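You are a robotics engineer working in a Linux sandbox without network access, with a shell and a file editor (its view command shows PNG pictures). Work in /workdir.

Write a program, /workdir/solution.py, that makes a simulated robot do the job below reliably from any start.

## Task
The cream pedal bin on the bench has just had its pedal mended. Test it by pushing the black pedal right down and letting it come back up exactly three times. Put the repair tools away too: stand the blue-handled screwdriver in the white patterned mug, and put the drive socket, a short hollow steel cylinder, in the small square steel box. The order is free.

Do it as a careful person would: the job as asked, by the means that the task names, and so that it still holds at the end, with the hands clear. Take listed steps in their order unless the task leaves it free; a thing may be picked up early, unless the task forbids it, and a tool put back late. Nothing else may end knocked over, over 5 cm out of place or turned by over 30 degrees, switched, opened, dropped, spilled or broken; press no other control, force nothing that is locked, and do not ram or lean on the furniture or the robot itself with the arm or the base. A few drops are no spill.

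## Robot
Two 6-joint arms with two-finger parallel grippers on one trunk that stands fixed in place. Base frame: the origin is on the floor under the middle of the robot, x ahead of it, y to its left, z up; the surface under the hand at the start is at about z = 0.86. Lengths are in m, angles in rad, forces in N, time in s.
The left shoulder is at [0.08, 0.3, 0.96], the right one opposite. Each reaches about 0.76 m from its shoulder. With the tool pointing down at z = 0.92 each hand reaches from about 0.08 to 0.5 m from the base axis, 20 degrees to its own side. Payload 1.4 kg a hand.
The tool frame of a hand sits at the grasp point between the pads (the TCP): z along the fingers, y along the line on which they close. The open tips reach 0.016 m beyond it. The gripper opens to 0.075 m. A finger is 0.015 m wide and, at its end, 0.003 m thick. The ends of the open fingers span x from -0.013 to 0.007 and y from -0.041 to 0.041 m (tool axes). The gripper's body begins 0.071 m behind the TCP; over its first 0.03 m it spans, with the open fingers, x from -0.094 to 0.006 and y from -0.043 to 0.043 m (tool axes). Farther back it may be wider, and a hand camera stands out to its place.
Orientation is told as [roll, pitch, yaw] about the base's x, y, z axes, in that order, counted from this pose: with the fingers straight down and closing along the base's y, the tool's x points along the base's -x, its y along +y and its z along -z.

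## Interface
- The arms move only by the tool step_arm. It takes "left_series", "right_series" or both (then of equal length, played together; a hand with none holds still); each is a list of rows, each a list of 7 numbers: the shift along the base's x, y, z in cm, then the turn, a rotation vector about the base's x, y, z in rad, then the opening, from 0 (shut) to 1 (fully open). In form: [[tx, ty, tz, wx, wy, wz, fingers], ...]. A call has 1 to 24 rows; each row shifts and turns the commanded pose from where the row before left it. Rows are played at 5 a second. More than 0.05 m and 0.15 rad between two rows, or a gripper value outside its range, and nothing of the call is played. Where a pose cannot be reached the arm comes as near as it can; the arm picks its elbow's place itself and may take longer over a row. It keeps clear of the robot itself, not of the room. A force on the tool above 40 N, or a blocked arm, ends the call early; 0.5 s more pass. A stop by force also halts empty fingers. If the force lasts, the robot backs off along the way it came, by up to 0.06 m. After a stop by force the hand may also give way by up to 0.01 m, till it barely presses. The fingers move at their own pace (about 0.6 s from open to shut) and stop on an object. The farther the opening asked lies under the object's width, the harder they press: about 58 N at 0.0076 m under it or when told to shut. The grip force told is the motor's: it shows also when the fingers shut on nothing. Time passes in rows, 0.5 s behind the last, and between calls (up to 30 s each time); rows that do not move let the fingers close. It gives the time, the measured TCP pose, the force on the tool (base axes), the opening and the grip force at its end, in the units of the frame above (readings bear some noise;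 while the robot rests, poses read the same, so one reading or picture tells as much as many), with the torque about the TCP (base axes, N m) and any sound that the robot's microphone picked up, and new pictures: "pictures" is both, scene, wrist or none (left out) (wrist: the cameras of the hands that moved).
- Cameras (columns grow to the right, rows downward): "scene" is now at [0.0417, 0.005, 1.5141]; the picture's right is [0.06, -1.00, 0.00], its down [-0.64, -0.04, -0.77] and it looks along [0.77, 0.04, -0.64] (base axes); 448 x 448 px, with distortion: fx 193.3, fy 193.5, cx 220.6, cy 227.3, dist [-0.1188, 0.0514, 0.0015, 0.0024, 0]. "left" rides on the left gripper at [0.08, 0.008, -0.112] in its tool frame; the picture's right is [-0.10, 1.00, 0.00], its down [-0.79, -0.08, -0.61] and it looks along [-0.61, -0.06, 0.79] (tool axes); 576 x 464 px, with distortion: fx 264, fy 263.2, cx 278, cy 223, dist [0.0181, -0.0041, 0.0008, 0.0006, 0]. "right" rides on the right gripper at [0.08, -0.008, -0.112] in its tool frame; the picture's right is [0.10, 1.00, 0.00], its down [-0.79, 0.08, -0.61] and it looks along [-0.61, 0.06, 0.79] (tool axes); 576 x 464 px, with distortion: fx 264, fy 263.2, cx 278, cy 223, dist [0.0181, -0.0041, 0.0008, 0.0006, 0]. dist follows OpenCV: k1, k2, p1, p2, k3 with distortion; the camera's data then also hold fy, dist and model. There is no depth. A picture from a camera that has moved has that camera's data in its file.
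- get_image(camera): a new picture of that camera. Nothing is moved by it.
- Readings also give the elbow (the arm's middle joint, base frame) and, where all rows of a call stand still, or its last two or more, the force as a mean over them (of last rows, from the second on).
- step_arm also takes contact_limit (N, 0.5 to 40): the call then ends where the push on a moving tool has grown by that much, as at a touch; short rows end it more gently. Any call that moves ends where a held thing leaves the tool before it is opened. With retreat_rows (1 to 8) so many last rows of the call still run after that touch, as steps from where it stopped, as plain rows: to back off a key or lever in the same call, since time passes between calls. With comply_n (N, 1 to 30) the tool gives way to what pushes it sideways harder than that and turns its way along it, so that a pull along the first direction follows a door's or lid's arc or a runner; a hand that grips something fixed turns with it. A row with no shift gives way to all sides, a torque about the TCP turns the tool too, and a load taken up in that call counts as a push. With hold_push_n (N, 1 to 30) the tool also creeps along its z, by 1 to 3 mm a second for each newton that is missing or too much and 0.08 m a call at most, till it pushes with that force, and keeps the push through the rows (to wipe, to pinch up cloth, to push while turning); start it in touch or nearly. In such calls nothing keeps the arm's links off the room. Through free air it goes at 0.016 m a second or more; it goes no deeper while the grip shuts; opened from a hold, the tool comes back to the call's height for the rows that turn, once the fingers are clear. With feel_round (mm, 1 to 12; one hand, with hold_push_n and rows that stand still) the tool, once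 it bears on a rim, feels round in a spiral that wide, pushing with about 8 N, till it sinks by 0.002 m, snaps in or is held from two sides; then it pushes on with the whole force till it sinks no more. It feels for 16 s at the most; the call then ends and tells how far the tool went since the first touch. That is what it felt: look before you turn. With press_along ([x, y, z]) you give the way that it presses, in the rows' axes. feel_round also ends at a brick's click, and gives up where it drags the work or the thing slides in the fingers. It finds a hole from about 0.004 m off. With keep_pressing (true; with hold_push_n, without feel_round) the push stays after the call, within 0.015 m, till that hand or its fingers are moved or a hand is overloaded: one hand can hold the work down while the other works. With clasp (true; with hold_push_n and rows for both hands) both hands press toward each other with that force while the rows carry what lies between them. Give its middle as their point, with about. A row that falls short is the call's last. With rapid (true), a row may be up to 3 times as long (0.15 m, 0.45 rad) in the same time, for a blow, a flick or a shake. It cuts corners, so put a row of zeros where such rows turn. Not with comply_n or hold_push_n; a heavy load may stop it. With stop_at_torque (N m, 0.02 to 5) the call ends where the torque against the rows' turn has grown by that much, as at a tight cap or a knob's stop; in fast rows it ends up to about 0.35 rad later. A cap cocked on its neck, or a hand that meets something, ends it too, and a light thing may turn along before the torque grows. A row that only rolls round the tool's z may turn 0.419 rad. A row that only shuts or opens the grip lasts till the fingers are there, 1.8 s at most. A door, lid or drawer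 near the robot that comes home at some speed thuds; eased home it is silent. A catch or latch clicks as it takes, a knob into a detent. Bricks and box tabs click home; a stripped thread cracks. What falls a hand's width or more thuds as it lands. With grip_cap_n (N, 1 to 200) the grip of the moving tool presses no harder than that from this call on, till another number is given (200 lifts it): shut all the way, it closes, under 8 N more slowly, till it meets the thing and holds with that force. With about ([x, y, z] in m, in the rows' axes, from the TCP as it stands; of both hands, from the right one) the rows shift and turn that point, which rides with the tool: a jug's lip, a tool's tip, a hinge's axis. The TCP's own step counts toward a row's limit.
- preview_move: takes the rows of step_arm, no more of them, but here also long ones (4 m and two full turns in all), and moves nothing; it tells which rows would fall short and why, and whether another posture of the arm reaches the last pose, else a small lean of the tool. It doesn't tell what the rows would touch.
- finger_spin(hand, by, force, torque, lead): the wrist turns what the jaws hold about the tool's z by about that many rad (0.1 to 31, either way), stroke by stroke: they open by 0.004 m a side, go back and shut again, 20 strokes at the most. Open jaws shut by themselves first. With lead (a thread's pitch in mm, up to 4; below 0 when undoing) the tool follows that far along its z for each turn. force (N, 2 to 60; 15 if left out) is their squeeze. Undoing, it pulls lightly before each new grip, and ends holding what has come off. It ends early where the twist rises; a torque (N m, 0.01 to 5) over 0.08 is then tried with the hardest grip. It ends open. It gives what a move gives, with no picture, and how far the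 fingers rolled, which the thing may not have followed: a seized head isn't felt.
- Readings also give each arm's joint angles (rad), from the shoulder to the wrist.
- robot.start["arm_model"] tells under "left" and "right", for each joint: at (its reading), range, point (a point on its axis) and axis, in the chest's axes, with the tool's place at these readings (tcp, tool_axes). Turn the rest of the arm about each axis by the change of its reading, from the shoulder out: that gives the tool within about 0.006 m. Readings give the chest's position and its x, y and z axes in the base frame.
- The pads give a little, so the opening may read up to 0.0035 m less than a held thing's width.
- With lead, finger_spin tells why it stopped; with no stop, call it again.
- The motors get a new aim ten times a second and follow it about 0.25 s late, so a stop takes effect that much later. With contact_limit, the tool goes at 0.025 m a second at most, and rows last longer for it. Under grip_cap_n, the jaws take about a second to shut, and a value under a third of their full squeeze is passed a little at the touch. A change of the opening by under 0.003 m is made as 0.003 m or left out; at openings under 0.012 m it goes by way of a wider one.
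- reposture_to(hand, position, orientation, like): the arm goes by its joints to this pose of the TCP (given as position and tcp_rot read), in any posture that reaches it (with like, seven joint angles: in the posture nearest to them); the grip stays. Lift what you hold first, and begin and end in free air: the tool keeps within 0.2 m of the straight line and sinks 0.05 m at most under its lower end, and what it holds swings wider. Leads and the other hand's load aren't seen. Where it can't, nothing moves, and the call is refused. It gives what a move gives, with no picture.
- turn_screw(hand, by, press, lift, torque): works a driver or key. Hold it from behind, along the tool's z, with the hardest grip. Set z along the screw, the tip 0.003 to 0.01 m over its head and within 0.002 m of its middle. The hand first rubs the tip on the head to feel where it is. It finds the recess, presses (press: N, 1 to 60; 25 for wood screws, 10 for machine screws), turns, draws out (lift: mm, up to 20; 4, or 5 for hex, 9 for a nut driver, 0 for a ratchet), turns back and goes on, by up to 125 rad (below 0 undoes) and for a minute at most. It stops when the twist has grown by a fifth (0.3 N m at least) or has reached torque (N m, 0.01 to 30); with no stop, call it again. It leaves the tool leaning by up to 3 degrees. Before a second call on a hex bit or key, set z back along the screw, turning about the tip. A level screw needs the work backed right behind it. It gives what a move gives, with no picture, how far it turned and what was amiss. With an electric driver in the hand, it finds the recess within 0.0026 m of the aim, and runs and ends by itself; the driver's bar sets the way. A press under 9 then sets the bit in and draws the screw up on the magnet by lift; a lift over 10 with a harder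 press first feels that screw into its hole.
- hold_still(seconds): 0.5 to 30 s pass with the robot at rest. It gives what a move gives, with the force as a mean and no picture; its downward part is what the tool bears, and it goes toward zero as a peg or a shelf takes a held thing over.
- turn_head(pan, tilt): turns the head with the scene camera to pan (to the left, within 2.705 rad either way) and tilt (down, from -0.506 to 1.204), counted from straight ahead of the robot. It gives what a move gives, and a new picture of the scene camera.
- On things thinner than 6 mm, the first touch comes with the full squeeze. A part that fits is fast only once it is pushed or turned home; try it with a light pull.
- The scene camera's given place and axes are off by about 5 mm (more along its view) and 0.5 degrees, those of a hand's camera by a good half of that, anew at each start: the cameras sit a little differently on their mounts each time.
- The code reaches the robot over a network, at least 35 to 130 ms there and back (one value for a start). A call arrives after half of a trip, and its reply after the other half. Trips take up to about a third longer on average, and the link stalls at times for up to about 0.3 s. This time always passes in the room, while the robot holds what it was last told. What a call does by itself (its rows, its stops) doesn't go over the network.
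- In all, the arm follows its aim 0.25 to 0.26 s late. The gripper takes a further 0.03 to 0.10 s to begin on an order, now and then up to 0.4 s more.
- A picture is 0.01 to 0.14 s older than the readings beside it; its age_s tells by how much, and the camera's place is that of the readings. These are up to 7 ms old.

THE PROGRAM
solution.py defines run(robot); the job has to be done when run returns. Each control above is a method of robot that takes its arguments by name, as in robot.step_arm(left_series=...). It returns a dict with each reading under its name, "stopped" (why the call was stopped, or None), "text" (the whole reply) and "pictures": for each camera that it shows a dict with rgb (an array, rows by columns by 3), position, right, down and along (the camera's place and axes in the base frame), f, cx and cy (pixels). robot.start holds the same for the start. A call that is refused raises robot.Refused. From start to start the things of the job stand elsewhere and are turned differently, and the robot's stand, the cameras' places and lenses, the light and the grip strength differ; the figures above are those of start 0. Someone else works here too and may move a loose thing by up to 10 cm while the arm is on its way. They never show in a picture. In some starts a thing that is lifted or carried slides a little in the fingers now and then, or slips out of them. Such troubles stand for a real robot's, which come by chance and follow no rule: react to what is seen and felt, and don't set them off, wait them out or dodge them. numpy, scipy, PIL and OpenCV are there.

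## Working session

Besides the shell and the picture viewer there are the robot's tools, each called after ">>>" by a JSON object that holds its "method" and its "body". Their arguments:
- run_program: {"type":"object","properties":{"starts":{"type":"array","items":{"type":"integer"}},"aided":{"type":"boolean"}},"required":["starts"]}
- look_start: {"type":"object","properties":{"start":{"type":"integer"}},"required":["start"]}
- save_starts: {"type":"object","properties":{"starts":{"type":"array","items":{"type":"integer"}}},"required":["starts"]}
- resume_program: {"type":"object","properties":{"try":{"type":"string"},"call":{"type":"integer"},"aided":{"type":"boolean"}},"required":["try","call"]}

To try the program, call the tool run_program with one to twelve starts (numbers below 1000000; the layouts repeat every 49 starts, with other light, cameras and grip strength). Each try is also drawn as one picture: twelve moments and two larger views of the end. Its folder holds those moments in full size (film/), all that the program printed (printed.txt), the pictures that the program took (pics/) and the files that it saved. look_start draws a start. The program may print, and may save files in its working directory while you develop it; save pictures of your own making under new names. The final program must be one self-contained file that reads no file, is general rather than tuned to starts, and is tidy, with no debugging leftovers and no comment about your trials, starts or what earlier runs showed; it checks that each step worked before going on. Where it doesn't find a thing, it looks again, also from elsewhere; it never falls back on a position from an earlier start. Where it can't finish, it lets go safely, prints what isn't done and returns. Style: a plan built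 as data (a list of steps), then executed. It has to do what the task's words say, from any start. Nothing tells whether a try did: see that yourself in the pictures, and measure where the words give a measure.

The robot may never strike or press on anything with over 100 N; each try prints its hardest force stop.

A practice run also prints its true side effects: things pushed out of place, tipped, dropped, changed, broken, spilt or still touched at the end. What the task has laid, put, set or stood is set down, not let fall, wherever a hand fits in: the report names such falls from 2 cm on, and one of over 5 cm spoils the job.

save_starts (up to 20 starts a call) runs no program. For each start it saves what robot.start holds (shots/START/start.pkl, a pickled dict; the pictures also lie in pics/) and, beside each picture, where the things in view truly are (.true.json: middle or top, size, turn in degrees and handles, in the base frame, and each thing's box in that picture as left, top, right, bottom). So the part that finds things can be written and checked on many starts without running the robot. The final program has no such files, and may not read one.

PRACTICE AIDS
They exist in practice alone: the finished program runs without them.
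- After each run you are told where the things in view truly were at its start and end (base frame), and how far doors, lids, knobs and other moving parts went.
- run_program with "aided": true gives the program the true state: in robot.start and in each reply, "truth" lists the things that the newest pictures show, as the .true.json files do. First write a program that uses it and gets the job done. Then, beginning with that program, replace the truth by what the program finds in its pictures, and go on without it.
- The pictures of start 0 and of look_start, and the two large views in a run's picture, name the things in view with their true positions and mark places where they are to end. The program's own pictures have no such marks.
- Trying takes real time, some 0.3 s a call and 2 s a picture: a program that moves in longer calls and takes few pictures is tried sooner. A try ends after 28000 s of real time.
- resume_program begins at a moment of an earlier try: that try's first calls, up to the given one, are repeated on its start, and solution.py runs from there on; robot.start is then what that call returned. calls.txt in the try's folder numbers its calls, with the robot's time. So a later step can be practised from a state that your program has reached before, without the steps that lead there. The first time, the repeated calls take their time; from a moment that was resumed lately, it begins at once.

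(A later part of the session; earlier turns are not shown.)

```bash
cd /workdir; cat src/plan.py
```

```text
from core import *  # dev

# ---------------------------------------------------------------- choosing poses

# position: the socket's middle, the screwdriver's grip point, the middle of the pedal's top, the foot
# of mug and box. axis: the socket's own, toward the screwdriver's tip, from the bin to its pedal.
Thing = namedtuple("Thing", "position axis")
Choice = namedtuple("Choice", "cost arm position orientation")

HOME_OF = {"socket": "box", "screwdriver": "mug"}
TIP_REACH = 0.133  # from the screwdriver's grip point
GRIP_PLACES = {"socket": [0.0], "screwdriver": [-0.015, -0.003, 0.009, 0.043]}
MUG_HEIGHT, MUG_FLOOR, BOX_FLOOR = 0.105, 0.006, 0.003
BIN_SETBACK, PEDAL_TRAVEL = 0.15, 0.026
HOVER, WORK_OPENING = 0.09, 0.05


def standing(thing):
    return abs(thing.axis[2]) > 0.7


def spheres_of(name, thing):
    """Spheres that cover a tool."""
    stations = {"socket": [(0, 0.018)],
                "screwdriver": [(-0.025, 0.015), (0, 0.015), (0.03, 0.014), (0.06, 0.01), (0.095, 0.005),
                                (TIP_REACH - 0.004, 0.004)]}[name]
    return np.array([[*(thing.position + along * thing.axis), radius] for along, radius in stations])


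def posts_of(things, without=()):
    """The things on the bench as obstacles. The mug's handle may point any way."""
    posts = []
    for name, thing in things.items():
        x, y, z = thing.position
        if name == "pedal":
            posts.append(Post(*(thing.position - BIN_SETBACK * thing.axis)[:2], 0.125, TABLE + 0.39))
        if name in without:
            continue
        if name == "pedal":
            posts += [Post(*(thing.position + k * np.cross(Z, thing.axis))[:2], 0.026, z) for k in (-0.023, 0, 0.023)]
        elif name == "mug":
            posts.append(Post(x, y, 0.043, TABLE + MUG_HEIGHT, 0.5))
        elif name == "box":
            posts.append(Post(x, y, 0.04, TABLE + 0.025, 0.8))
        else:
            posts += [Post(x, y, radius, z + radius) for x, y, z, radius in spheres_of(name, thing)]
    return posts


def in_hand(thing, position, orientation):
    """A thing as seen from a tool pose."""
    return Thing((thing.position - position) @ orientation, thing.axis @ orientation)


def way_out(orientation):
    """The direction in which a hand backs away from the bench: up and along its fingers."""
    return unit(Z - orientation[..., 2])


def reach_cost(arm, waypoints, orientations, posts, opening=WORK_OPENING, load=NO_LOAD):
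    """How cramped the arm is at the worst waypoint, for each orientation; inf where it will not do."""
    q, room = arm.inverse(np.stack(np.broadcast_arrays(*waypoints)), orientations)
    room, gap = room.min(0), np.full(len(orientations), -1.0)
    reached = room > 0.03
    gap[reached] = arm.clearance(q[:, reached], posts, opening, load, at_work=True).min(0)
    twist = 0.5 * np.abs(q[0, :, 4] - np.pi / 2) + 0.1 * np.abs(q[0, :, 5])
    return np.where(gap > 0, 8 * np.maximum(0.22 - room, 0) + np.interp(gap, [0, 0.012, 0.03], [5, 1.4, 0]) + twist, np.inf)


def cheapest(arm, costs, positions, orientations):
    best = np.argmin(costs)
    return Choice(costs[best], arm, np.broadcast_to(positions, (len(costs), 3))[best], orientations[best])


def best_of(choices):
    return min(choices, key=lambda choice: choice.cost)


def grasp_orientations(headings, pitches, banks):
    """Tool x toward the heading, banked about that line, pitched about the closing line."""
    return turn(Z, headings + np.pi) @ turn(X, banks) @ turn(-Y, pitches) @ FINGERS_DOWN


def grasp_points(positions, orientations):
    """Where the TCP goes: it lies a little off the middle of the pads. A leaning hand takes hold nearer its
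    tips, which keeps its camera off the bench."""
    return positions + (0.0055 + 0.014 * (1 + orientations[..., 2:, 2])) * Z + orientations[..., 0] * [0.005, 0.005, 0]


def grasp_cost(arm, positions, orientations, posts):
    points = grasp_points(positions, orientations)
    waypoints = [points, points + HOVER * way_out(orientations), points + 0.05 * Z]
    bank, tilt = orientations[:, 2, 1], 1 + orientations[:, 2, 2]
    return reach_cost(arm, waypoints, orientations, posts) + 15 * bank ** 2 + 2 * tilt


def into_box(arm, hold, orientation, things):
    """The tool pose that sets the socket, held at this orientation, on the floor of the box."""
    box = things["box"]
    spins, tilts = grid(np.arange(0, 2 * np.pi, 0.15), [0, -0.15, 0.15, -0.3, 0.3])
    orientations = turn(Z, spins) @ orientation @ turn(Y, tilts)
    positions = box.position + (BOX_FLOOR + 0.015) * Z - orientations @ hold.position
    costs = reach_cost(arm, [positions, positions + HOVER * way_out(orientations), positions + 0.05 * Z],
                       orientations, posts_of(things, ("socket", "box")), 0.04)
    diagonal = np.cos(4 * (heading(orientations[..., 1]) - heading(box.axis)))
    return cheapest(arm, costs + 6 * np.abs(tilts) + 0.1 * diagonal, positions, orientations)


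def into_mug(arm, hold, _, things):
    """The tool pose that stands the screwdriver on its tip in the mug. The tip has to be on the camera's side."""
    if hold.axis[0] < 0:
        return Choice(np.inf, arm, None, None)
    mug = things["mug"]
    out = level(arm.azimuth(mug.position))
    spins, leans, shifts = grid(np.arange(0, 2 * np.pi, 0.1), np.linspace(-0.3, 0.3, 7), [0.004, 0.014])
    upright = Rotation.align_vectors([-Z], [hold.axis])[0].as_matrix()
    orientations = turn(np.cross(Z, out), leans) @ turn(Z, spins) @ upright
    down = orientations @ hold.axis
    tips = mug.position + (MUG_FLOOR + 0.05) * Z - shifts[:, None] * out + 0.05 * down
    positions = tips - orientations @ (hold.position + TIP_REACH * hold.axis)
    waypoints = [positions, positions - 0.06 * down, positions - 0.16 * down, positions - 0.06 * orientations[..., 2]]
    costs = reach_cost(arm, waypoints, orientations, posts_of(things, ("screwdriver",)))
    return cheapest(arm, costs + 25 * leans ** 2 + 60 * shifts, positions, orientations)


INTO = {"socket": into_box, "screwdriver": into_mug}


def choose_grasp(arms, name, things, detour):
    """The best grasp, and whether the tool can go straight home from it. A grasp that only serves
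    to set the tool down elsewhere costs a detour more."""
    thing, posts, choices = things[name], posts_of(things, (name,)), []
    if standing(thing):
        groups = [(np.arange(0, 2 * np.pi, 0.15), pitch, 0.0) for pitch in np.arange(0.0, 1.0, 0.07)]
    else:
        groups = [(heading(thing.axis) + flip, pitch, np.linspace(-0.6, 0.6, 13))
                  for flip, pitch in product((0, np.pi), np.arange(-0.45, 0.95, 0.15))]
    for arm, group, along in product(arms, groups, GRIP_PLACES[name]):
        orientations, centre = grasp_orientations(*grid(*group)), thing.position + along * thing.axis
        grasp = cheapest(arm, grasp_cost(arm, centre, orientations, posts) + 30 * abs(along),
                         grasp_points(centre, orientations), orientations)
        if np.isfinite(grasp.cost):
            home = INTO[name](arm, in_hand(thing, grasp.position, grasp.orientation), grasp.orientation, things)
            choices += [(grasp._replace(cost=grasp.cost + home.cost + 40 * grasp.orientation[2, 1] ** 2), True),
                        (grasp._replace(cost=grasp.cost + detour), False)]
    if not choices:
        raise Trouble(f"no hand can grasp the {name}")
    return min(choices, key=lambda choice: choice[0].cost)


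def choose_relay(arms, arm, name, hold, orientation, things, edge):
    """Where to set a tool down so that it can be taken again and brought home: on the strip between the pedal
    and the edge of the bench, which lies `edge` in front of it, and sideways no farther out than tool and home."""
    thing, home, pedal = things[name], things[HOME_OF[name]], things["pedal"]
    taker, across = min(arms, key=lambda other: norm(home.position - other.base)), np.cross(Z, pedal.axis)
    bounds = (np.array([thing.position, home.position, pedal.position]) - pedal.position) @ across
    sides, forths, spins = grid(np.linspace(bounds.min(), bounds.max(), 9), np.linspace(0.03, edge - 0.065, 6),
                                np.arange(0, 2 * np.pi, 0.2))
    spots = pedal.position + sides[:, None] * across + forths[:, None] * pedal.axis
    spots[:, 2] = thing.position[2]
    orientations = turn(Z, spins) @ orientation
    positions, posts = spots - orientations @ hold.position, posts_of(things, (name,))
    costs = reach_cost(arm, [positions, positions + HOVER * way_out(orientations), positions + 0.05 * Z],
                       orientations, posts, load=spheres_of(name, hold))
    free, retakes = np.isfinite(costs), []
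    if standing(thing):
        headings, options = taker.azimuth(spots[free]) + np.pi, product((0.2, 0.5, 0.8), [0.0])
    else:
        headings = heading(orientations[free] @ hold.axis)
        options = product(np.arange(-0.45, 0.35, 0.15), (0, -0.15, 0.15, -0.3, 0.3))
    for pitch, bank in options:
        model = grasp_orientations(0.0, pitch, 0.0)
        held = in_hand(Thing(0 * X, Z if standing(thing) else X), grasp_points(0 * X, model), model)
        onward = INTO[name](taker, held, model, things).cost
        retakes.append(grasp_cost(taker, spots[free], grasp_orientations(headings, pitch, bank), posts)
                       + 40 * bank ** 2 + min(onward, 10))
    costs[free] += np.minimum(np.min(retakes, 0), 20)
    return cheapest(arm, costs + 3 * norm(spots - thing.position), positions, orientations)


def choose_press(arms, things):
    """The tool pose on the pedal that lets a soft arm push hardest while keeping clear of the bin."""
    pedal, choices = things["pedal"], []
    for arm in arms:
        azimuth = arm.azimuth(pedal.position)
        swerves, tilts, rolls = grid(np.linspace(-0.4, 0.4, 5), np.arange(0.3, 1.3, 0.04), [-1.6, -1.3, 1.3, 1.6])
        orientations = leaning(azimuth + swerves, tilts, rolls)
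        positions = pedal.position + 0.005 * pedal.axis + 0.004 * Z - orientations @ FINGERTIP
        waypoints = [positions, positions + HOVER * way_out(orientations), positions - (PEDAL_TRAVEL + 0.005) * Z]
        costs = reach_cost(arm, waypoints, orientations, posts_of(things, ("pedal",)), 0.0)
        lags = np.abs(arm.torques(arm.inverse(positions, orientations)[0], -Z) / STIFFNESS)
        costs += 400 * lags[:, :3].max(1) + 100 * lags[:, 3:].max(1)
        choices.append(cheapest(arm, costs, positions, orientations))
    return best_of(choices)


def choose_view(arm, point, posts, distance, steepness, near=None):
    """A pose from which the hand's camera has a clear sight of a point, looking down at about that slope."""
    swerves, tilts, rolls, sides, farther = grid(np.linspace(-0.9, 0.9, 7), np.arange(0.1, 1.3, 0.15),
                                                 np.linspace(-1.2, 1.2, 5), [-0.6, 0, 0.6], [1.0, 1.3, 1.7])
    orientations = leaning(arm.azimuth(point) + swerves, tilts, rolls)
    sights = (orientations @ unit(np.stack([0 * sides - 0.38, sides, 0 * sides + 1], -1))[..., None])[..., 0]
    positions = point - (distance * farther)[:, None] * sights - orientations @ HAND_CAMERA
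    q, room = arm.inverse(positions, orientations)
    gap = arm.clearance(q, posts)
    costs = 4 * np.abs(np.arcsin(-sights[:, 2]) - steepness) + 2 * farther + 0.3 * np.abs(q[:, 5])
    costs += 0.5 * np.abs(q[:, 4] - np.pi / 2) + 60 * np.maximum(0.05 - gap, 0) + (9 if len(arm.load) else -1) * (sides == 0)
    if near is not None:
        costs += 8 * norm(positions - near.position) + norm(q - arm.inverse(near.position, near.orientation)[0])
    return cheapest(arm, np.where((room > 0.1) & (gap > 0.025), costs, np.inf), positions, orientations)
```

```bash
cd /workdir; cat src/vision.py
```

```text
from plan import *  # dev

# ---------------------------------------------------------------- seeing

# edges: pairs of end points; normals: of the two faces at each edge; cues: (colour, weight, points that have it);
# axis: the thing's own; yaws and pitch: how finely to search; good: the least score of a find;
# twins: shifts and turns that look much alike.
Shape = namedtuple("Shape", "edges normals cues axis yaws pitch good twins", defaults=[()])
Fit = namedtuple("Fit", "score position orientation shape")

# How far height and lean may be off, the heights to search at, the places to try at each, the finest blur in pixels.
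Style = namedtuple("Style", "height lean levels seeds blur")
FROM_HEAD = Style(0.001, 0.003, [0.0], 6, 0.6)
FROM_HAND = Style(0.007, 0.04, [-0.012, 0.0, 0.012], 2, 1.0)
FOLLOWING = Style(0.005, 0.025, [0.0], 3, 1.0)


def circle(radius, count, height=0.0):
    return radius * level(np.arange(count) * 2 * np.pi / count) + height * Z


def block(xs, ys, zs):
    return np.stack(grid(xs, ys, zs), -1)


def plate(half_x, half_y, corner):
    """A rectangle with rounded corners."""
    arcs = corner * level((np.arange(4)[:, None] + np.linspace(0, 1, 4)) * np.pi / 2)
    return (arcs + (np.sign(circle(1, 8)[1::2]) * [half_x - corner, half_y - corner, 0])[:, None]).reshape(-1, 3)


def solid(section, profile, piece, offset=(0, 0, 0)):
    """Short edges of a body whose section is scaled along a profile of (height, scale), with their faces' normals."""
    rings = np.array([scale * section + height * Z for height, scale in profile]) + offset
    onward = np.roll(rings, -1, 1)
    faces = unit(np.cross((onward - rings)[1:] + (onward - rings)[:-1], np.diff(rings, axis=0)))
    ends = [(rings[1:-1], onward[1:-1]), (rings[:-1], rings[1:])]
    sides = [(faces[:-1], faces[1:]), (faces, np.roll(faces, 1, 1))]
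    ends, sides = (np.vstack([np.stack(pair, 2).reshape(-1, 2, 3) for pair in pairs]) for pairs in (ends, sides))
    cuts = [np.linspace(a, b, int(norm(b - a) / piece + 0.8) + 1) for a, b in ends]
    edges = np.vstack([np.stack([cut[:-1], cut[1:]], 1) for cut in cuts])
    return edges, np.repeat(sides, [len(cut) - 1 for cut in cuts], 0)


def marking(ring, normals):
    """The edges of a closed line drawn on a surface. Their short normals make them count as creases."""
    return np.stack([ring, np.roll(ring, -1, 0)], 1), 0.5 * np.stack([normals + 0 * ring] * 2, 1)


def joined(*solids, orientation=np.eye(3)):
    return [np.vstack(parts) @ orientation.T for parts in zip(*solids)]


ROUND, LYING, UPTURNED = circle(1.0, 28), turn(Y, np.pi / 2), turn(Y, np.pi)
SOCKET_PROFILE = [(-0.015, 0.0129), (-0.015, 0.013), (0.015, 0.0135), (0.015, 0.0134)]
HANDLE_PROFILE = [(-0.038, 0.0059), (-0.038, 0.006), (-0.027, 0.0137), (0.022, 0.0137), (0.043, 0.0088),
                  (0.057, 0.0116), (0.062, 0.003), (0.1, 0.003)]
BOX_PROFILE = [(0, 0.0508), (0, 0.0509), (0.025, 0.0509), (0.025, 0.0508)]
MUG_PROFILE = [(0.001, 0.0339), (0.001, 0.034), (0.03, 0.036), (0.103, 0.043), (0.103, 0.0429)]
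PEDAL_PROFILE = [(-0.01, 0.96), (-0.01, 0.97), (-0.007, 1.01), (-0.003, 1.01), (0, 0.95), (0, 0.9)]
BIN_PROFILE = [(-0.021, 0.1189), (-0.021, 0.119), (0.1, 0.119)]
SOCKET = [solid(ROUND, SOCKET_PROFILE, 0.002), marking(circle(0.0132, 28, -0.0075), ROUND),
          marking(circle(0.0084, 56, 0.015), Z), marking(circle(0.009, 56, -0.015), -Z)]
ROUND_SOCKET = [("bench", 0.7, circle(0.022, 10, 0.008)), ("bench", 0.3, circle(0.036, 10, -0.005))]

# For each thing, the ways in which it can rest, the usual one first; and the height of its origin over the bench.
SHAPES = {
    "socket": [Shape(*joined(*SOCKET), [("black", 1.0, circle(0.004, 5, 0.015)), *ROUND_SOCKET], Z, 1, 0.004, 0.33),
               Shape(*joined(*SOCKET, orientation=UPTURNED), [("dull", 1.0, circle(0.005, 5, 0.015)), *ROUND_SOCKET],
                     Z, 1, 0.004, 0.44),
               Shape(*joined(*SOCKET, orientation=LYING),
                     [("dull", 1.0, block([-0.011, 0, 0.011], [-0.008, 0, 0.008], 0)),
                      ("bench", 1.0, circle(0.031, 14))], X, 12, 0.005, 0.3, [(0.0, np.pi)])],
    "screwdriver": [Shape(*joined(solid(ROUND, HANDLE_PROFILE, 0.005), orientation=LYING),
                          [("blue", 1.0, block(np.linspace(-0.028, 0.052, 7), [-0.004, 0.004], 0)),
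                           ("bench", 0.5, block(np.linspace(-0.03, 0.07, 4), [-0.028, 0.028], 0)),
                           ("blue", 1.0, block([-0.021, -0.015], np.linspace(-0.024, 0.024, 13), 0)),
                           ("blue", -1.0, block([0.039, 0.045], np.linspace(-0.024, 0.024, 13), 0))],
                          X, 24, 0.008, 0.22, [(0.024, np.pi)])],
    "box": [Shape(*solid(circle(1.0, 8)[1::2], BOX_PROFILE, 0.006),
                  [("steel", 1.0, block([-0.024, 0, 0.024], [-0.024, 0, 0.024], [0.008, 0.02])),
                   ("bench", 0.7, circle(0.07, 14, 0.012))], X, 1, 0.008, 0.18, [(0.0, np.pi / 4)])],
    "mug": [Shape(*solid(ROUND, MUG_PROFILE, 0.009),
                  [("pale", 1.0, np.vstack([circle(0.028, 9, MUG_HEIGHT), circle(0.012, 3, MUG_HEIGHT)])),
                   ("patterned", 0.8, circle(0.004, 4, 0.025)), ("wood", 0.25, circle(0.075, 14))],
                  Z, 1, 0.008, 0.16)],
    "pedal": [Shape(*joined(solid(plate(0.0245, 0.0475, 0.012), PEDAL_PROFILE, 0.005),
                            solid(circle(1.0, 48), BIN_PROFILE, 0.02, -BIN_SETBACK * X)),
                    [("dark", 1.0, block([-0.012, 0.012], np.linspace(-0.036, 0.036, 4), -0.003)),
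                     ("pale", 1.0, block(-0.06, [-0.06, 0, 0.06], [0.0, 0.03, 0.08, 0.15])),
                     ("bench", 0.5, block([0.03, 0.07], [-0.08, 0.08], -0.044))], X, 24, 0.012, 0.2)],
}
BOXED_SOCKET = [shape._replace(cues=shape.cues[:1], good=0.25) for shape in SHAPES["socket"]]
REST = {"socket": 0.015, "screwdriver": 0.0125, "box": 0.0, "mug": 0.0, "pedal": 0.044}


def ramp(values, low, high):
    """-1 at low and beyond, 1 at high and beyond."""
    return np.clip(2 * (values - low) / (high - low) - 1, -1, 1)


def placed(points, positions, orientations):
    return positions[:, None] + points.reshape(-1, 3) @ orientations.swapaxes(1, 2)


class View:
    """A picture without lens distortion. Its colours count from those of the bench's wood,
    as they are given, or else as they show within reach of a point."""

    def __init__(self, picture, around, reach, hidden, wood=None):
        height, width = picture["rgb"].shape[:2]
        lens = np.array([[picture["f"], 0, picture["cx"]], [0, picture["fy"], picture["cy"]], [0, 0, 1]])
        straight = lens + np.outer([30, 30, 0], Z)
        sources = cv2.initUndistortRectifyMap(lens, np.array(picture["dist"], float), None, straight,
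                                              (width + 60, height + 60), cv2.CV_32FC1)
        self.origin = np.array(picture["position"])
        self.projection = (straight @ np.array([picture[axis] for axis in ("right", "down", "along")])).T
        self.seen = cv2.remap(np.ones((height, width), np.float32), *sources, cv2.INTER_NEAREST)
        self.colours, self.grains = {}, {}
        self.hide(hidden)
        image = cv2.remap(picture["rgb"].astype(np.float32), *sources, cv2.INTER_LINEAR, None, cv2.BORDER_REPLICATE)
        red, green, blue = np.log(image + 6).transpose(2, 0, 1)
        self.tones = np.dstack([(red + 2 * green + blue) / 4, blue - red, green - (red + blue) / 2])
        self.tones[..., 1:] = cv2.GaussianBlur(self.tones[..., 1:], (0, 0), 0.8)
        self.wood = self.wood_tones(around * [1, 1, 0] + TABLE * Z, reach) if wood is None else wood
        self.tones -= self.wood
        self.colours = self.judge_colours(picture["f"] * 0.034 / norm(around - self.origin))

    def project(self, points):
        scaled = (points - self.origin) @ self.projection
        return (scaled[..., :2] / np.maximum(scaled[..., 2:], 0.01)).clip(-9999, 9999).astype(np.float32)

    def sample(self, image, points):
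        return cv2.remap(image, self.project(points.reshape(-1, *points.shape[-2:])), None, cv2.INTER_LINEAR)

    def hide(self, bodies):
        """Disregard what lies within the outline of each set of points."""
        for corners, image in product(bodies, [self.seen, *self.colours.values(), *self.grains.values()]):
            cv2.fillConvexPoly(image, cv2.convexHull(self.project(corners).astype(np.int32)), 0)

    def wood_tones(self, around, reach):
        spots = around + np.array([circle(share * reach, 30) for share in np.linspace(0.3, 1.0, 10)])
        tones = self.sample(self.tones, spots)[self.sample(self.seen, spots) > 0.9]
        if len(tones) < 10:
            raise Trouble("the bench is out of sight")
        tones = tones[tones[:, 0] >= np.percentile(tones[:, 0], 90) - 0.8]
        return np.median(tones[tones[:, 1] <= np.percentile(tones[:, 1], 60)], 0)

    def judge_colours(self, patch):
        """For each colour a map from -1 (not it) to 1 (it); 0 where nothing is seen. A pattern has black and
        white within a patch of so many pixels."""
        light, cool, leafy = self.tones.transpose(2, 0, 1)
        plain = ramp(np.abs(leafy + 0.03), 0.22, 0.12)
        near = np.ones((2 * round(patch) + 1,) * 2, np.uint8)
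        darkest, lightest = cv2.erode(light * self.seen, near), cv2.dilate(light, near)
        matt = cv2.morphologyEx(light - cool, cv2.MORPH_OPEN, np.ones((2 * round(patch / 6) + 1,) * 2, np.uint8))
        tests = {"patterned": [ramp(darkest, -0.35, -0.9), ramp(lightest, -0.7, -0.3)],
                 "black": [ramp(light, -0.2, -1.3)],
                 "dull": [ramp(matt, 0.0, -0.4), ramp(cool, 0.75, 0.55), plain],
                 "dark": [ramp(light - cool, -0.25, -0.6), ramp(light, 0.1, -0.15), ramp(cool, -0.05, 0.1)],
                 "blue": [ramp(cool, 0.25, 0.75), plain],
                 "steel": [ramp(cool, 0.08, 0.24), ramp(cool, 0.75, 0.55), ramp(light, 0.15, -0.1), plain],
                 "pale": [ramp(cool, 0.04, 0.17), ramp(light, -0.5, -0.15), plain],
                 "wood": [ramp(np.abs(cool), 0.22, 0.1), ramp(light, -1.2, -0.7), plain],
                 "bench": [ramp(light - 2 * cool, -0.9, -0.45), plain]}
        return {colour: np.min(maps, 0) * self.seen for colour, maps in tests.items()}

    def grain(self, blur):
        """Where the picture has edges, and how they run (as cosine and sine of twice their angle)."""
        if blur not in self.grains:
            down, right = np.gradient(blur * cv2.GaussianBlur(self.tones[..., :2], (0, 0), blur), axis=(0, 1))
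            parts = np.stack([down ** 2 - right ** 2, -2 * down * right, down ** 2 + right ** 2], 2).sum(-1)
            parts = cv2.GaussianBlur(parts, (0, 0), 0.6 * blur)
            strength = np.sqrt(parts[..., 2:]) + 1e-4
            self.grains[blur] = parts[..., :2] * self.seen[..., None] / (strength * (strength + 0.06))
        return self.grains[blur]

    def share(self, colour, points):
        """The share of the points that show a colour."""
        return (self.sample(self.colours[colour], points) > 0.1).mean()

    def window(self, point, reach):
        """Points on a square round a point, face on."""
        sight, steps = unit(point - self.origin), np.linspace(-reach, reach, 25)
        across = unit(np.cross(sight, Z))
        return point + steps[:, None, None] * across + steps[:, None] * np.cross(across, sight)

    def colour_score(self, shape, positions, orientations):
        scores = [self.sample(self.colours[colour], placed(points, positions, orientations)).mean(1)
                  for colour, _, points in shape.cues]
        return np.average(scores, 0, [weight for _, weight, _ in shape.cues])

    def outline(self, shape, position, orientation):
        """The edges that show from here: creases of faces in sight, and the silhouette."""
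        sights = (self.origin - position) @ orientation - shape.edges.mean(1)
        facing = (shape.normals * sights[:, None]).sum(-1) > 0
        crease = shape.normals.prod(1).sum(-1) < 0.5
        return shape.edges[np.where(crease, facing.any(1), facing[:, 0] != facing[:, 1])]

    def edge_score(self, edges, positions, orientations, blur):
        ends = self.project(placed(edges, positions, orientations))
        first, second = ends[:, ::2], ends[:, 1::2]
        (right, down), length = (second - first).transpose(2, 0, 1), norm(second - first) + 1e-3
        grain = cv2.remap(self.grain(blur), (first + second) / 2, None, cv2.INTER_LINEAR)
        agreement = (grain[..., 0] * (right ** 2 - down ** 2) + grain[..., 1] * 2 * right * down) / length ** 2
        return np.average(agreement, 1, length / norm(edges[:, 1] - edges[:, 0]))

    def refine(self, seed, style):
        """Shift and turn a shape until it fits best, by drawing ever closer samples.
        Height is varied along the line of sight, which leaves the shape in place in the picture."""
        shape, sight = seed.shape, unit(seed.position - self.origin)
        shifts = np.array([X, Y, sight / max(abs(sight[2]), 0.4)])
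        doubt = np.array([1.0, 1.0, style.height, style.lean, style.lean, 9.0])
        scatter = np.diag(np.square([*[0.7 * shape.pitch] * 2, *doubt[2:5], np.pi / max(shape.yaws, 8)]))
        random, middle = np.random.default_rng(0), np.zeros(6)
        for blur in (3, 3, 3, 2, 2, 2, 1.4, 1.4, 1.4, 1, 1, 1, 1):
            samples = np.vstack([middle, random.multivariate_normal(middle, scatter, 120)])
            positions = seed.position + samples[:, :3] @ shifts
            orientations = turn(samples[:, 3:] * [1, 1, 0]) @ turn(Z, samples[:, 5]) @ seed.orientation
            edges = self.outline(shape, positions[0], orientations[0])
            sharp = self.edge_score(edges, positions, orientations, blur * style.blur)
            coloured = self.colour_score(shape, positions, orientations)
            best = np.argsort(0.004 * np.square(samples / doubt).sum(1) - sharp - 0.5 * coloured)[:15]
            scatter = 0.3 * scatter + 0.7 * (samples[best] - middle).T @ (samples[best] - middle) / len(best)
            middle = samples[best].mean(0)
        return Fit(sharp[best[0]] * max(coloured[best[0]], 0), positions[best[0]], orientations[best[0]], shape)

    def seeds(self, shape, style, around, reach):
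        """The places, well apart and within an arm's length, that suit the shape best at a first glance."""
        steps = np.arange(-reach, reach, shape.pitch)
        spots = block(steps, steps, 0.0)
        spots = around + spots[(norm(spots) < reach) & (norm(np.abs(around + spots) - SHOULDER_PLACE) < 0.82)]
        if not len(spots):
            return
        parts, tries = np.array_split(spots, len(spots) // 20000 + 1), []
        for yaw in turn(Z, np.arange(shape.yaws) * 2 * np.pi / shape.yaws):
            coloured = np.hstack([self.colour_score(shape, part, yaw[None]) for part in parts])
            likely = np.argsort(-coloured)[:2500 // min(shape.yaws, 8)]
            edges = self.outline(shape, spots[likely[0]], yaw)
            scores = coloured[likely] + 2 * self.edge_score(edges, spots[likely], yaw[None], 2 * style.blur)
            tries.append((scores, spots[likely], np.tile(yaw, (len(likely), 1, 1))))
        scores, spots, yaws = map(np.concatenate, zip(*tries))
        for _ in range(style.seeds):
            best = scores.argmax()
            if scores[best] > 0.3:
                yield Fit(scores[best], spots[best], yaws[best], shape)
            scores[norm(spots - spots[best]) < 0.025] = 0

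    def fits(self, shapes, style, around, reach, hint=None):
        """Good fits of the shapes within reach of a point, the best first. A hint is a Thing to try as well.
        Fits count less if they point against it, or lie much higher or lower than the point."""
        def merit(fit):
            against = bool(hint) and hint.axis @ fit.orientation @ fit.shape.axis < -0.7
            return fit.score * np.exp(-0.45 * against - ((fit.position - around)[2] / 0.055) ** 2)

        seeds = [seed for shape, height in product(shapes, style.levels)
                 for seed in self.seeds(shape, style, around + height * Z, reach)]
        seeds += [Fit(0, position + shift * orientation[:, 0], turn(Z, angle) @ orientation, shape)
                  for _, position, orientation, shape in seeds for shift, angle in shape.twins]
        seeds += [Fit(0, hint.position, turn(Z, heading(hint.axis)), shape) for shape in shapes if hint]
        fits = [self.refine(seed, style) for seed in seeds]
        return sorted([fit for fit in fits if fit.score >= fit.shape.good], key=merit, reverse=True)


BALL = unit(block([-1, 0, 1], [-1, 0, 1], [-1, 0, 1]))


def capsule(centres, radii):
    return (np.array(centres)[:, None] + np.reshape(radii, (-1, 1, 1)) * BALL).reshape(-1, 3)


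def hand_outline(arm):
    """Corners of the fingers, of the gripper's body and of what it holds."""
    position, orientation = arm.pose
    finger = np.vstack([block([-0.013, 0.006], [0, 0.003], 0.016), block([-0.06, 0.008], [0, 0.033], -0.06)])
    finger += arm.opening / 2 * Y
    parts = [finger, finger * [1, -1, 1], block([-0.09, 0.01], [-0.058, 0.058], [-0.068, -0.13])]
    return [position + corners @ orientation.T for corners in parts]


def load_outline(arm):
    position, orientation = arm.pose
    centres = position + arm.load[:, :3] @ orientation.T
    return [capsule(centres[k:k + 2], arm.load[k:k + 2, 3] + 0.003) for k in range(len(centres))]


def arm_outline(arm):
    position, orientation = arm.pose
    _, _, elbow, wrist = arm.forward(arm.inverse(position, orientation)[0])
    hand = position + BODY_SPHERES[:, :3] @ orientation.T
    parts = [([arm.base, elbow], 0.055), ([elbow, wrist], 0.05), ([wrist, hand[7]], 0.045), (hand[:8], 0.03),
             (hand[8:], 0.02)]
    return [capsule(*part) for part in parts] + hand_outline(arm) + load_outline(arm)


def off_limits(pedal, edge):
    """Corners of where no loose thing can show: the bin, its pedal, and what lies beyond the edge of the bench."""
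    parts = [np.vstack([circle(0.122, 16, -0.04), circle(0.135, 16, 0.31)]) - BIN_SETBACK * X,
             plate(0.026, 0.05, 0.01), block([edge + 0.012, edge + 0.35], [-0.7, 0.7], -REST["pedal"])]
    return [pedal.position + corners @ turn(Z, heading(pedal.axis)).T for corners in parts]


def front_edge(view, pedal):
    """How far in front of the pedal the lit top of the bench ends."""
    forths = np.arange(0.08, 0.5, 0.005)
    spots = block(forths, np.linspace(-0.4, 0.4, 40), TABLE) @ turn(Z, heading(pedal.axis)).T
    spots = spots.reshape(len(forths), -1, 3) + pedal.position * [1, 1, 0]
    light, seen = view.sample(view.tones, spots)[..., 0], view.sample(view.seen, spots) > 0.9
    ended = ((light > -0.17) & seen).sum(1) < 0.5 * seen.sum(1)
    return forths[np.argmax(ended)] if ended.any() else forths[-1]
```

```bash
cd /workdir; cat src/job.py
```

```text
from vision import *  # dev

# ---------------------------------------------------------------- the job

THINGS = ["pedal", "mug", "screwdriver", "box", "socket"]
HEAD_TILT = 0.85
NEAR = 0.04

# A tool in a hand: how it lies in the tool frame, and how the hand was turned when it took it.
Hold = namedtuple("Hold", "name thing orientation")


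def levelled(axis):
    return Z if abs(axis[2]) > 0.7 else level(heading(axis))


def thing_of(name, fit):
    """The thing that a fit shows. The mug goes by its rim."""
    offset = MUG_HEIGHT * (fit.orientation[:, 2] - Z) if name == "mug" else 0.0
    return Thing(fit.position + offset, levelled(fit.orientation @ fit.shape.axis))


def sticks_out(view, mouth):
    """Whether the screwdriver's handle shows over the mouth of the mug."""
    note("blue", view.share("blue", view.window(mouth + 0.025 * Z, 0.05)))  # dev
    return view.share("blue", view.window(mouth + 0.025 * Z, 0.05)) > 0.02


class Job:
    def __init__(self, robot):
        self.body = Body(robot)
        self.arms = self.body.arms
        self.pan = self.body.state["head pan, tilt"][0]
        self.parks = {arm: np.array([-abs(arm.azimuth(arm.aim[0])) - 1.05, 0.05, 1.65, 1.1, np.pi / 2, 0])
                      for arm in self.arms}
        self.things, self.lost, self.edge = {}, set(THINGS), None
        self.refuted = {name: [] for name in THINGS}  # places where a close look has not shown the thing
        self.holds, self.stowed, self.presses = {}, set(), 0
        self.upset = False  # whether a thing may have fallen over

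    def place(self, name, thing):
        """Remember a thing, at the height at which it must really rest."""
        self.things[name] = Thing(np.r_[thing.position[:2], TABLE + REST[name]], levelled(thing.axis))
        self.lost.discard(name)

    def taken(self):
        return self.stowed | {hold.name for hold in self.holds.values()}

    def posts(self):
        """The obstacles to travel round. They count higher than they are, since a stretched arm sags."""
        return [post._replace(top=post.top + 0.015) for post in posts_of(self.things, self.taken())]

    # ---- looking

    def picture(self, camera):
        return self.body.call("get_image", camera=camera)["pictures"][camera]

    def head_view(self, swerve=0.0):
        if norm(np.subtract(self.body.state["head pan, tilt"], [self.pan + swerve, HEAD_TILT])) > 0.03:
            self.body.call("turn_head", pan=self.pan + swerve, tilt=HEAD_TILT)
        hidden = [part for arm in self.arms for part in arm_outline(arm)]
        return View(self.picture("scene"), 0.55 * level(self.pan) + TABLE * Z, 0.35, hidden)

    def hand_view(self, arm, point):
        return View(self.picture(arm.name), point, 0.1, hand_outline(arm) + load_outline(arm))

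    def locate(self, view, name):
        """Place a thing anew from a head picture, near its last place if it is there. A hidden one keeps its place."""
        areas = [(0.55 * level(self.pan) + (TABLE + REST[name]) * Z, 0.6)]
        if name not in self.lost:
            position, axis = self.things[name]
            if view.sample(view.seen, position + SHAPES[name][0].edges[:, 0] @ turn(Z, heading(axis)).T).mean() < 0.9:
                return
            areas.insert(0, (position, 0.13))
        self.lost.add(name)
        for around, reach in areas:
            for fit in view.fits(SHAPES[name][:1], FROM_HEAD, around, reach):
                if all(norm(fit.position - wrong) > 0.025 for wrong in self.refuted[name]):
                    note("glance", name, fit)  # dev
                    self.place(name, thing_of(name, fit))
                    return
        note("glance", name, None)  # dev

    def glance(self, swerve=0.0):
        view = self.head_view(swerve)
        self.locate(view, "pedal")
        if "pedal" in self.things:
            self.edge = self.edge or front_edge(view, self.things["pedal"])
            view.hide(off_limits(self.things["pedal"], self.edge))
            for name in THINGS[1:]:
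                if name not in self.taken():
                    self.locate(view, name)

    def lookouts(self, name):
        """Poses from which the hands' cameras see the bench, high over all that may stand there but the bin."""
        pedal = self.things["pedal"]
        posts = self.posts() + [Post(*pedal.position[:2], 0.7, TABLE + MUG_HEIGHT)]
        points = pedal.position + 0.07 * pedal.axis + np.outer(np.linspace(-0.3, 0.3, 5), np.cross(Z, pedal.axis))
        points[:, 2] = TABLE + REST[name]
        for point in sorted(points, key=lambda point: norm(point - self.things.get(name, pedal).position)):
            lookout = best_of(choose_view(arm, point, posts, 0.25, 1.0) for arm in self.holds or self.arms)
            if np.isfinite(lookout.cost):
                yield lookout, point, posts

    def find(self, name):
        """Place a thing anew: with the head, turned to either side if need be, or else with the hands."""
        for swerve in (0.0, 0.45, -0.45):
            self.glance(swerve)
            if name not in self.lost:
                return
        for (_, arm, position, orientation), point, posts in self.lookouts(name) if "pedal" in self.things else ():
            self.park(keep=arm)
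            arm.travel(position, orientation, posts)
            view = self.hand_view(arm, point)
            view.hide(off_limits(self.things["pedal"], self.edge) if name != "pedal" else [])
            for fit in view.fits(SHAPES[name], FROM_HAND, point, 0.28)[:1]:
                note("spot", name, fit)  # dev
                self.place(name, thing_of(name, fit))
                self.refuted[name].clear()
                return
            self.glance()
            if name not in self.lost:
                return
        raise Trouble(f"the {name} is not to be found")

    def survey(self):
        self.glance()
        for name in THINGS:
            if name in self.lost:
                self.find(name)

    def spot(self, view, name, before=None):
        """Find a thing in a hand's picture: where it was just seen, or else around its known place."""
        fits = [fit for fit in [view.refine(before, FOLLOWING)] if fit.score > 0.3 * before.score] if before else []
        if not fits or fits[0].score < 0.6 * before.score:
            hint = thing_of(name, before) if before else self.things[name]
            fits = view.fits(SHAPES[name][:3 if self.upset else 1], FROM_HAND, hint.position, 0.13, hint) or fits
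        note("spot", name, fits[0] if fits else None)  # dev
        if not fits:
            self.lost.add(name)
            self.refuted[name].append(self.things[name].position)
            raise Trouble(f"the hand's camera does not see the {name}")
        self.place(name, thing_of(name, fits[0]))
        return fits[0]

    # ---- moving

    def raise_hands(self):
        """Lift both hands from where they start, and swing them out of the head's view."""
        for arm in self.arms:
            arm.get_in_step()
        self.body.play({arm: arm.straight(arm.aim[0] + 0.08 * Z, step=0.045) for arm in self.arms})
        self.body.play({arm: arm.swing([self.parks[arm]]) for arm in self.arms})

    def parked(self, arm):
        return norm(arm.aim[0] - arm.forward(self.parks[arm])[0]) < 0.03

    def park(self, keep=None):
        for arm in self.arms:
            if arm is not keep and not self.parked(arm):
                arm.travel(*arm.forward(self.parks[arm])[:2], self.posts())

    def close_in(self, name, choice):
        """Come near a pose that was planned for a thing, looking at the thing from two distances.
        Gives the thing as the hand sees it and the pose that goes with that; None if the plan no longer fits."""
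        _, arm, position, orientation = choice
        planned, fit = self.things[name], None
        self.park(keep=arm)
        for distance in (HOVER, NEAR):
            camera = position + orientation @ HAND_CAMERA - planned.position
            while unit(camera + distance * way_out(orientation))[2] < 0.33 and distance < HOVER:
                distance += 0.01
            if fit:
                arm.glide(position + distance * way_out(orientation), orientation)
            else:
                arm.travel(position + distance * way_out(orientation), orientation, self.posts())
            fit = self.spot(self.hand_view(arm, planned.position), name, fit)
            seen = thing_of(name, fit)
            spin = heading(turn(Z, -heading(planned.axis)) @ seen.axis)
            spin = {"screwdriver": spin, "socket": np.arctan(np.tan(spin))}.get(name, 0.0)
            position = seen.position + turn(Z, spin) @ (choice.position - planned.position)
            orientation = turn(Z, spin) @ choice.orientation
            moved = norm((seen.position - planned.position)[:2]) > 0.03 or abs(spin) > 0.25
            if moved or standing(seen) != standing(planned) or arm.inverse(position, orientation)[1] < 0:
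                arm.move(arm.aim[0] + (HOVER - distance) * way_out(orientation))
                return None
        return seen, position, orientation

    def approach(self, name, choose):
        """Plan a pose at a thing and come near it; plan anew whenever the thing turns out to be elsewhere."""
        self.find(name)
        for _ in range(4):
            choice = choose()
            if not np.isfinite(choice.cost):
                raise Trouble(f"no hand can work at the {name}")
            note("choice", name, choice)  # dev
            found = self.close_in(name, choice)
            if found:
                return choice.arm, *found
        raise Trouble(f"the {name} is not seen at any one place")

    # ---- the tools

    def pick_up(self, name, detour):
        """Grasp a tool and lift it. Gives the arm, and whether the tool can go straight home from that grasp."""
        plans = []

        def choose():
            plans.append(choose_grasp(self.arms, name, self.things, detour))
            plans[-1][0].arm.grip = WORK_OPENING / FULL_OPENING
            return plans[-1][0]

        arm, seen, position, orientation = self.approach(name, choose)
        arm.glide(position + 0.014 * Z, orientation, step=0.012)
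        arm.settle(position, across=Z)
        if arm.lower(position, -Z, 0.02, 0.02):
            # What lies higher than it looked also lies nearer to the camera.
            higher = arm.lowest_tip + REST[name] - seen.position[2]
            shift = higher * (Z + orientation @ unit(HAND_CAMERA) * [1, 1, 0])
            seen = seen._replace(position=seen.position + shift)
            note("higher", name, higher)  # dev
            if name == "socket":
                arm.move(arm.aim[0] + 0.008 * Z)
                arm.settle(position + shift, across=Z)
        hold = in_hand(seen, *arm.pose)
        note("grasp", name, position, arm.pose[0], arm.aim[0], hold)  # dev
        arm.set_grip(0.0)
        if arm.opening >= 0.034:  # a finger has caught on the edge of the bench
            arm.move(arm.aim[0] + 0.025 * Z, step=0.005)
        if not EMPTY < arm.opening < 0.034:
            arm.set_grip(WORK_OPENING)
            raise Trouble(f"the fingers did not get the {name}")
        self.picture(arm.name)  # dev
        hold = Thing(hold.position * [1, 0, 1], unit(hold.axis * [1, 0, 1]))
        self.holds[arm], arm.load = Hold(name, hold, orientation), spheres_of(name, hold)
        arm.move(arm.aim[0] + 0.05 * Z, step=0.015)
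        return arm, plans[-1][1]

    def let_go(self, arm, opening):
        name, hold, _ = self.holds.pop(arm)
        position, orientation = arm.pose
        self.place(name, Thing(position + orientation @ hold.position, orientation @ hold.axis))
        arm.load = NO_LOAD
        arm.set_grip(opening)

    def empty_hands(self):
        """Set what is held on a free part of the bench."""
        for arm, (name, hold, orientation) in list(self.holds.items()):
            goal = choose_relay(self.arms, arm, name, hold, orientation, self.things, self.edge)
            note("choice", "relay", goal)  # dev
            if not np.isfinite(goal.cost):
                raise Trouble(f"there is no place to set the {name} down")
            arm.travel(goal.position + 0.04 * Z, goal.orientation, self.posts())
            if not arm.lower(goal.position, -Z, 0.035, 0.035):
                raise Trouble(f"the {name} does not meet the bench")
            self.let_go(arm, WORK_OPENING)
            arm.move(arm.aim[0] + HOVER * way_out(goal.orientation), step=0.02)

    def put_in_box(self, arm):
        _, hold, upright = self.holds[arm]
        _, _, position, orientation = self.approach("box", lambda: into_box(arm, hold, upright, self.things))
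        short = position - orientation[:, 2] * [0.014, 0.014, 0]  # the wrist gives outward on the way down
        arm.glide(short + 0.032 * Z, orientation)
        arm.settle(short, across=Z)
        if not arm.lower(position, -Z, 0.016, 0.025):
            raise Trouble("the socket does not meet the floor of the box")
        self.let_go(arm, 0.037)
        arm.move(arm.aim[0] + 0.035 * Z, step=0.012)
        arm.glide(position + HOVER * way_out(orientation), orientation)
        view = self.hand_view(arm, position)
        fits = view.fits(BOXED_SOCKET, FOLLOWING, self.spot(view, "box").position + (BOX_FLOOR + 0.015) * Z, 0.028)
        note("boxed", "socket", fits[0] if fits else None)  # dev
        if not fits:
            raise Trouble("the socket is not seen in the box")

    def way_into_mug(self, arm):
        goal = into_mug(arm, self.holds[arm].thing, None, self.things)
        if not np.isfinite(goal.cost):
            raise Trouble("the screwdriver cannot be stood in the mug from this grasp")
        return goal

    def sight_mug(self, arm):
        """Look at the mug past the screwdriver until two looks agree. Gives its height, and the last view."""
        self.find("mug")
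        self.park(keep=arm)
        before = None
        for steepness in (0.85, 0.6, 0.85, 0.6, 1.0):
            mug, goal = self.things["mug"], self.way_into_mug(arm)
            lookout = choose_view(arm, mug.position + 0.07 * Z, self.posts(), 0.2, steepness,
                                  goal._replace(position=goal.position + 0.12 * Z))
            if np.isfinite(lookout.cost):
                arm.travel(lookout.position, lookout.orientation, self.posts())
                view = self.hand_view(arm, mug.position)
                seen = thing_of("mug", self.spot(view, "mug"))
                if before is not None and norm(seen.position - before) < 0.018:
                    self.place("mug", Thing((seen.position + before) / 2, Z))
                    return (seen.position + before)[2] / 2, view
                before = seen.position
        raise Trouble("the mug is not seen at any one place")

    def stand_in_mug(self, arm):
        height, view = self.sight_mug(arm)
        goal, hold = self.way_into_mug(arm), self.holds[arm].thing
        note("choice", "mug", goal)  # dev
        position, down = goal.position + (height - TABLE) * Z, goal.orientation @ hold.axis
        mouth = self.things["mug"].position + MUG_HEIGHT * Z
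        arm.travel(position - 0.15 * down, goal.orientation, self.posts() + [Post(*mouth[:2], 0.06, height + 0.115)])
        arm.glide(position - 0.12 * down, goal.orientation)
        arm.settle(position, across=down)
        self.picture("scene")  # dev
        if not arm.lower(position, down, 0.022, 0.03):
            raise Trouble("the screwdriver does not meet the floor of the mug")
        collar = hold.position + np.linspace(0.045, 0.055, 5)[:, None] * hold.axis + block(0, [-0.004, 0, 0.004], 0)[:, None]
        bare = View(self.picture(arm.name), mouth, 0, [], view.wood).share("blue", arm.pose[0] + collar @ arm.pose[1].T)
        note("bare", bare)  # dev
        if bare > 0.5:
            raise Trouble("the screwdriver has gone down in front of the mug")
        self.let_go(arm, 0.06)
        arm.move(arm.aim[0] - 0.07 * goal.orientation[:, 2] + 0.02 * Z, step=0.015)
        if not sticks_out(View(self.picture(arm.name), mouth, 0, [], view.wood), mouth):
            self.park()
            if not sticks_out(self.head_view(heading(mouth) - self.pan), mouth):
                raise Trouble("the screwdriver is not seen in the mug")

    def put_away(self, name):
        """Bring a tool home. It is set down and taken anew if it cannot get there as it is held."""
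        if HOME_OF[name] in self.lost:
            self.find(HOME_OF[name])
        for detour in (4, 9, 20):
            arm, direct = self.pick_up(name, detour)
            if direct and np.isfinite(INTO[name](arm, *self.holds[arm][1:], self.things).cost):
                {"socket": self.put_in_box, "screwdriver": self.stand_in_mug}[name](arm)
                self.stowed.add(name)
                return
            self.empty_hands()
        raise Trouble(f"no hand can bring the {name} to the {HOME_OF[name]}")

    # ---- the pedal

    def lid_open(self):
        """Whether the head sees the bin's dark mouth in place of its lid."""
        view, pedal = self.head_view(), self.things["pedal"]
        mouth = pedal.position - BIN_SETBACK * pedal.axis + circle(0.05, 12, 0.29)
        light = np.median(view.sample(view.tones, mouth)[..., 0])
        note("lid", light)  # dev
        return light < -0.2

    def push_down(self, arm):
        """From a touch on the pedal, push until it clicks at the bottom; if need be harder, without letting go."""
        position, orientation = arm.pose
        self.body.sounds = ""
        try:
            for effort in (1.0, 1.1, 1.18):
                sunk = (position - arm.pose[0] + (orientation - arm.pose[1]) @ FINGERTIP)[2]
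                arm.bear_down(max(PEDAL_TRAVEL + 0.005 - sunk, 0.008), effort)
                note("push", arm.pose[0] - position + (arm.pose[1] - orientation) @ FINGERTIP, arm.inverse(*arm.aim)[0] - arm.inverse(*arm.pose)[0], self.body.sounds)  # dev
                self.lid_open()  # dev
                if "click" in self.body.sounds:
                    return
            raise Trouble("the pedal does not go right down")
        finally:
            self.presses += "click" in self.body.sounds

    def press_pedal(self, number):
        def choose():
            choice = choose_press(self.arms, self.things)
            choice.arm.grip = 0.0
            return choice

        while self.presses < number:
            arm, _, position, orientation = self.approach("pedal", choose)
            arm.glide(position + 0.012 * Z, orientation, step=0.012)
            arm.settle(position, across=Z)
            if not arm.lower(position - 0.004 * Z, -Z, 0.025, 0.025):
                raise Trouble("the fingers do not meet the pedal")
            touch = arm.pose
            self.picture(arm.name)  # dev
            self.push_down(arm)
            arm.play(arm.swing([arm.inverse(touch[0] + 0.004 * Z, touch[1])[0]], 0.015))
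            arm.glide(position + NEAR * way_out(orientation), orientation)
            note("released", self.body.sounds)  # dev
        if self.lid_open():
            raise Trouble("the pedal has not come back up: the lid is still open")

    # ---- running the plan

    def recover(self):
        """After a trouble: note what has left the fingers, back away from the bench and clear the view."""
        self.upset = True
        self.body.call("hold_still", seconds=1.5)
        for arm in self.arms:
            position, orientation = arm.aim
            away = 0.07 * way_out(orientation)
            if arm in self.holds and arm.opening < EMPTY:
                self.let_go(arm, 0.0)
            elif arm in self.holds:
                lowest = min(position + arm.load[:, :3] @ orientation.T, key=lambda point: point[2])
                in_mug = "mug" in self.things and norm((lowest - self.things["mug"].position)[:2]) < 0.08
                away = max(TABLE + (MUG_HEIGHT + 0.025 if in_mug else 0.06) - lowest[2], 0) * Z
            while norm(away) > 0.02 and arm.inverse(position + away, orientation)[1] < 0:
                away *= 0.8
            if not self.parked(arm):
                arm.move(position + away, step=0.02)
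            arm.get_in_step()
        self.park(keep=next(iter(self.holds), None))

    def attempt(self, step):
        for _ in range(step.tries):
            try:
                self.empty_hands()
                step.action(self, *step.arguments)
                return True
            except Trouble as trouble:
                print(f"{step.words}: {trouble}")
            try:
                self.recover()
            except Trouble as trouble:
                print(f"backing away: {trouble}")
        return False


Step = namedtuple("Step", "words action arguments tries")

PLAN = [
    Step("clear the view", Job.raise_hands, (), 1),
    Step("find the things", Job.survey, (), 1),
    Step("put the socket in the box", Job.put_away, ("socket",), 5),
    Step("first press of the pedal", Job.press_pedal, (1,), 3),
    Step("second press of the pedal", Job.press_pedal, (2,), 3),
    Step("third press of the pedal", Job.press_pedal, (3,), 3),
    Step("stand the screwdriver in the mug", Job.put_away, ("screwdriver",), 5),
    Step("take the hands away", Job.park, (), 3),
]


def run(robot):
    job = Job(robot)
    undone = [step.words for step in PLAN if not job.attempt(step)]
    print("Not done: " + "; ".join(undone) if undone else "All done.")
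```

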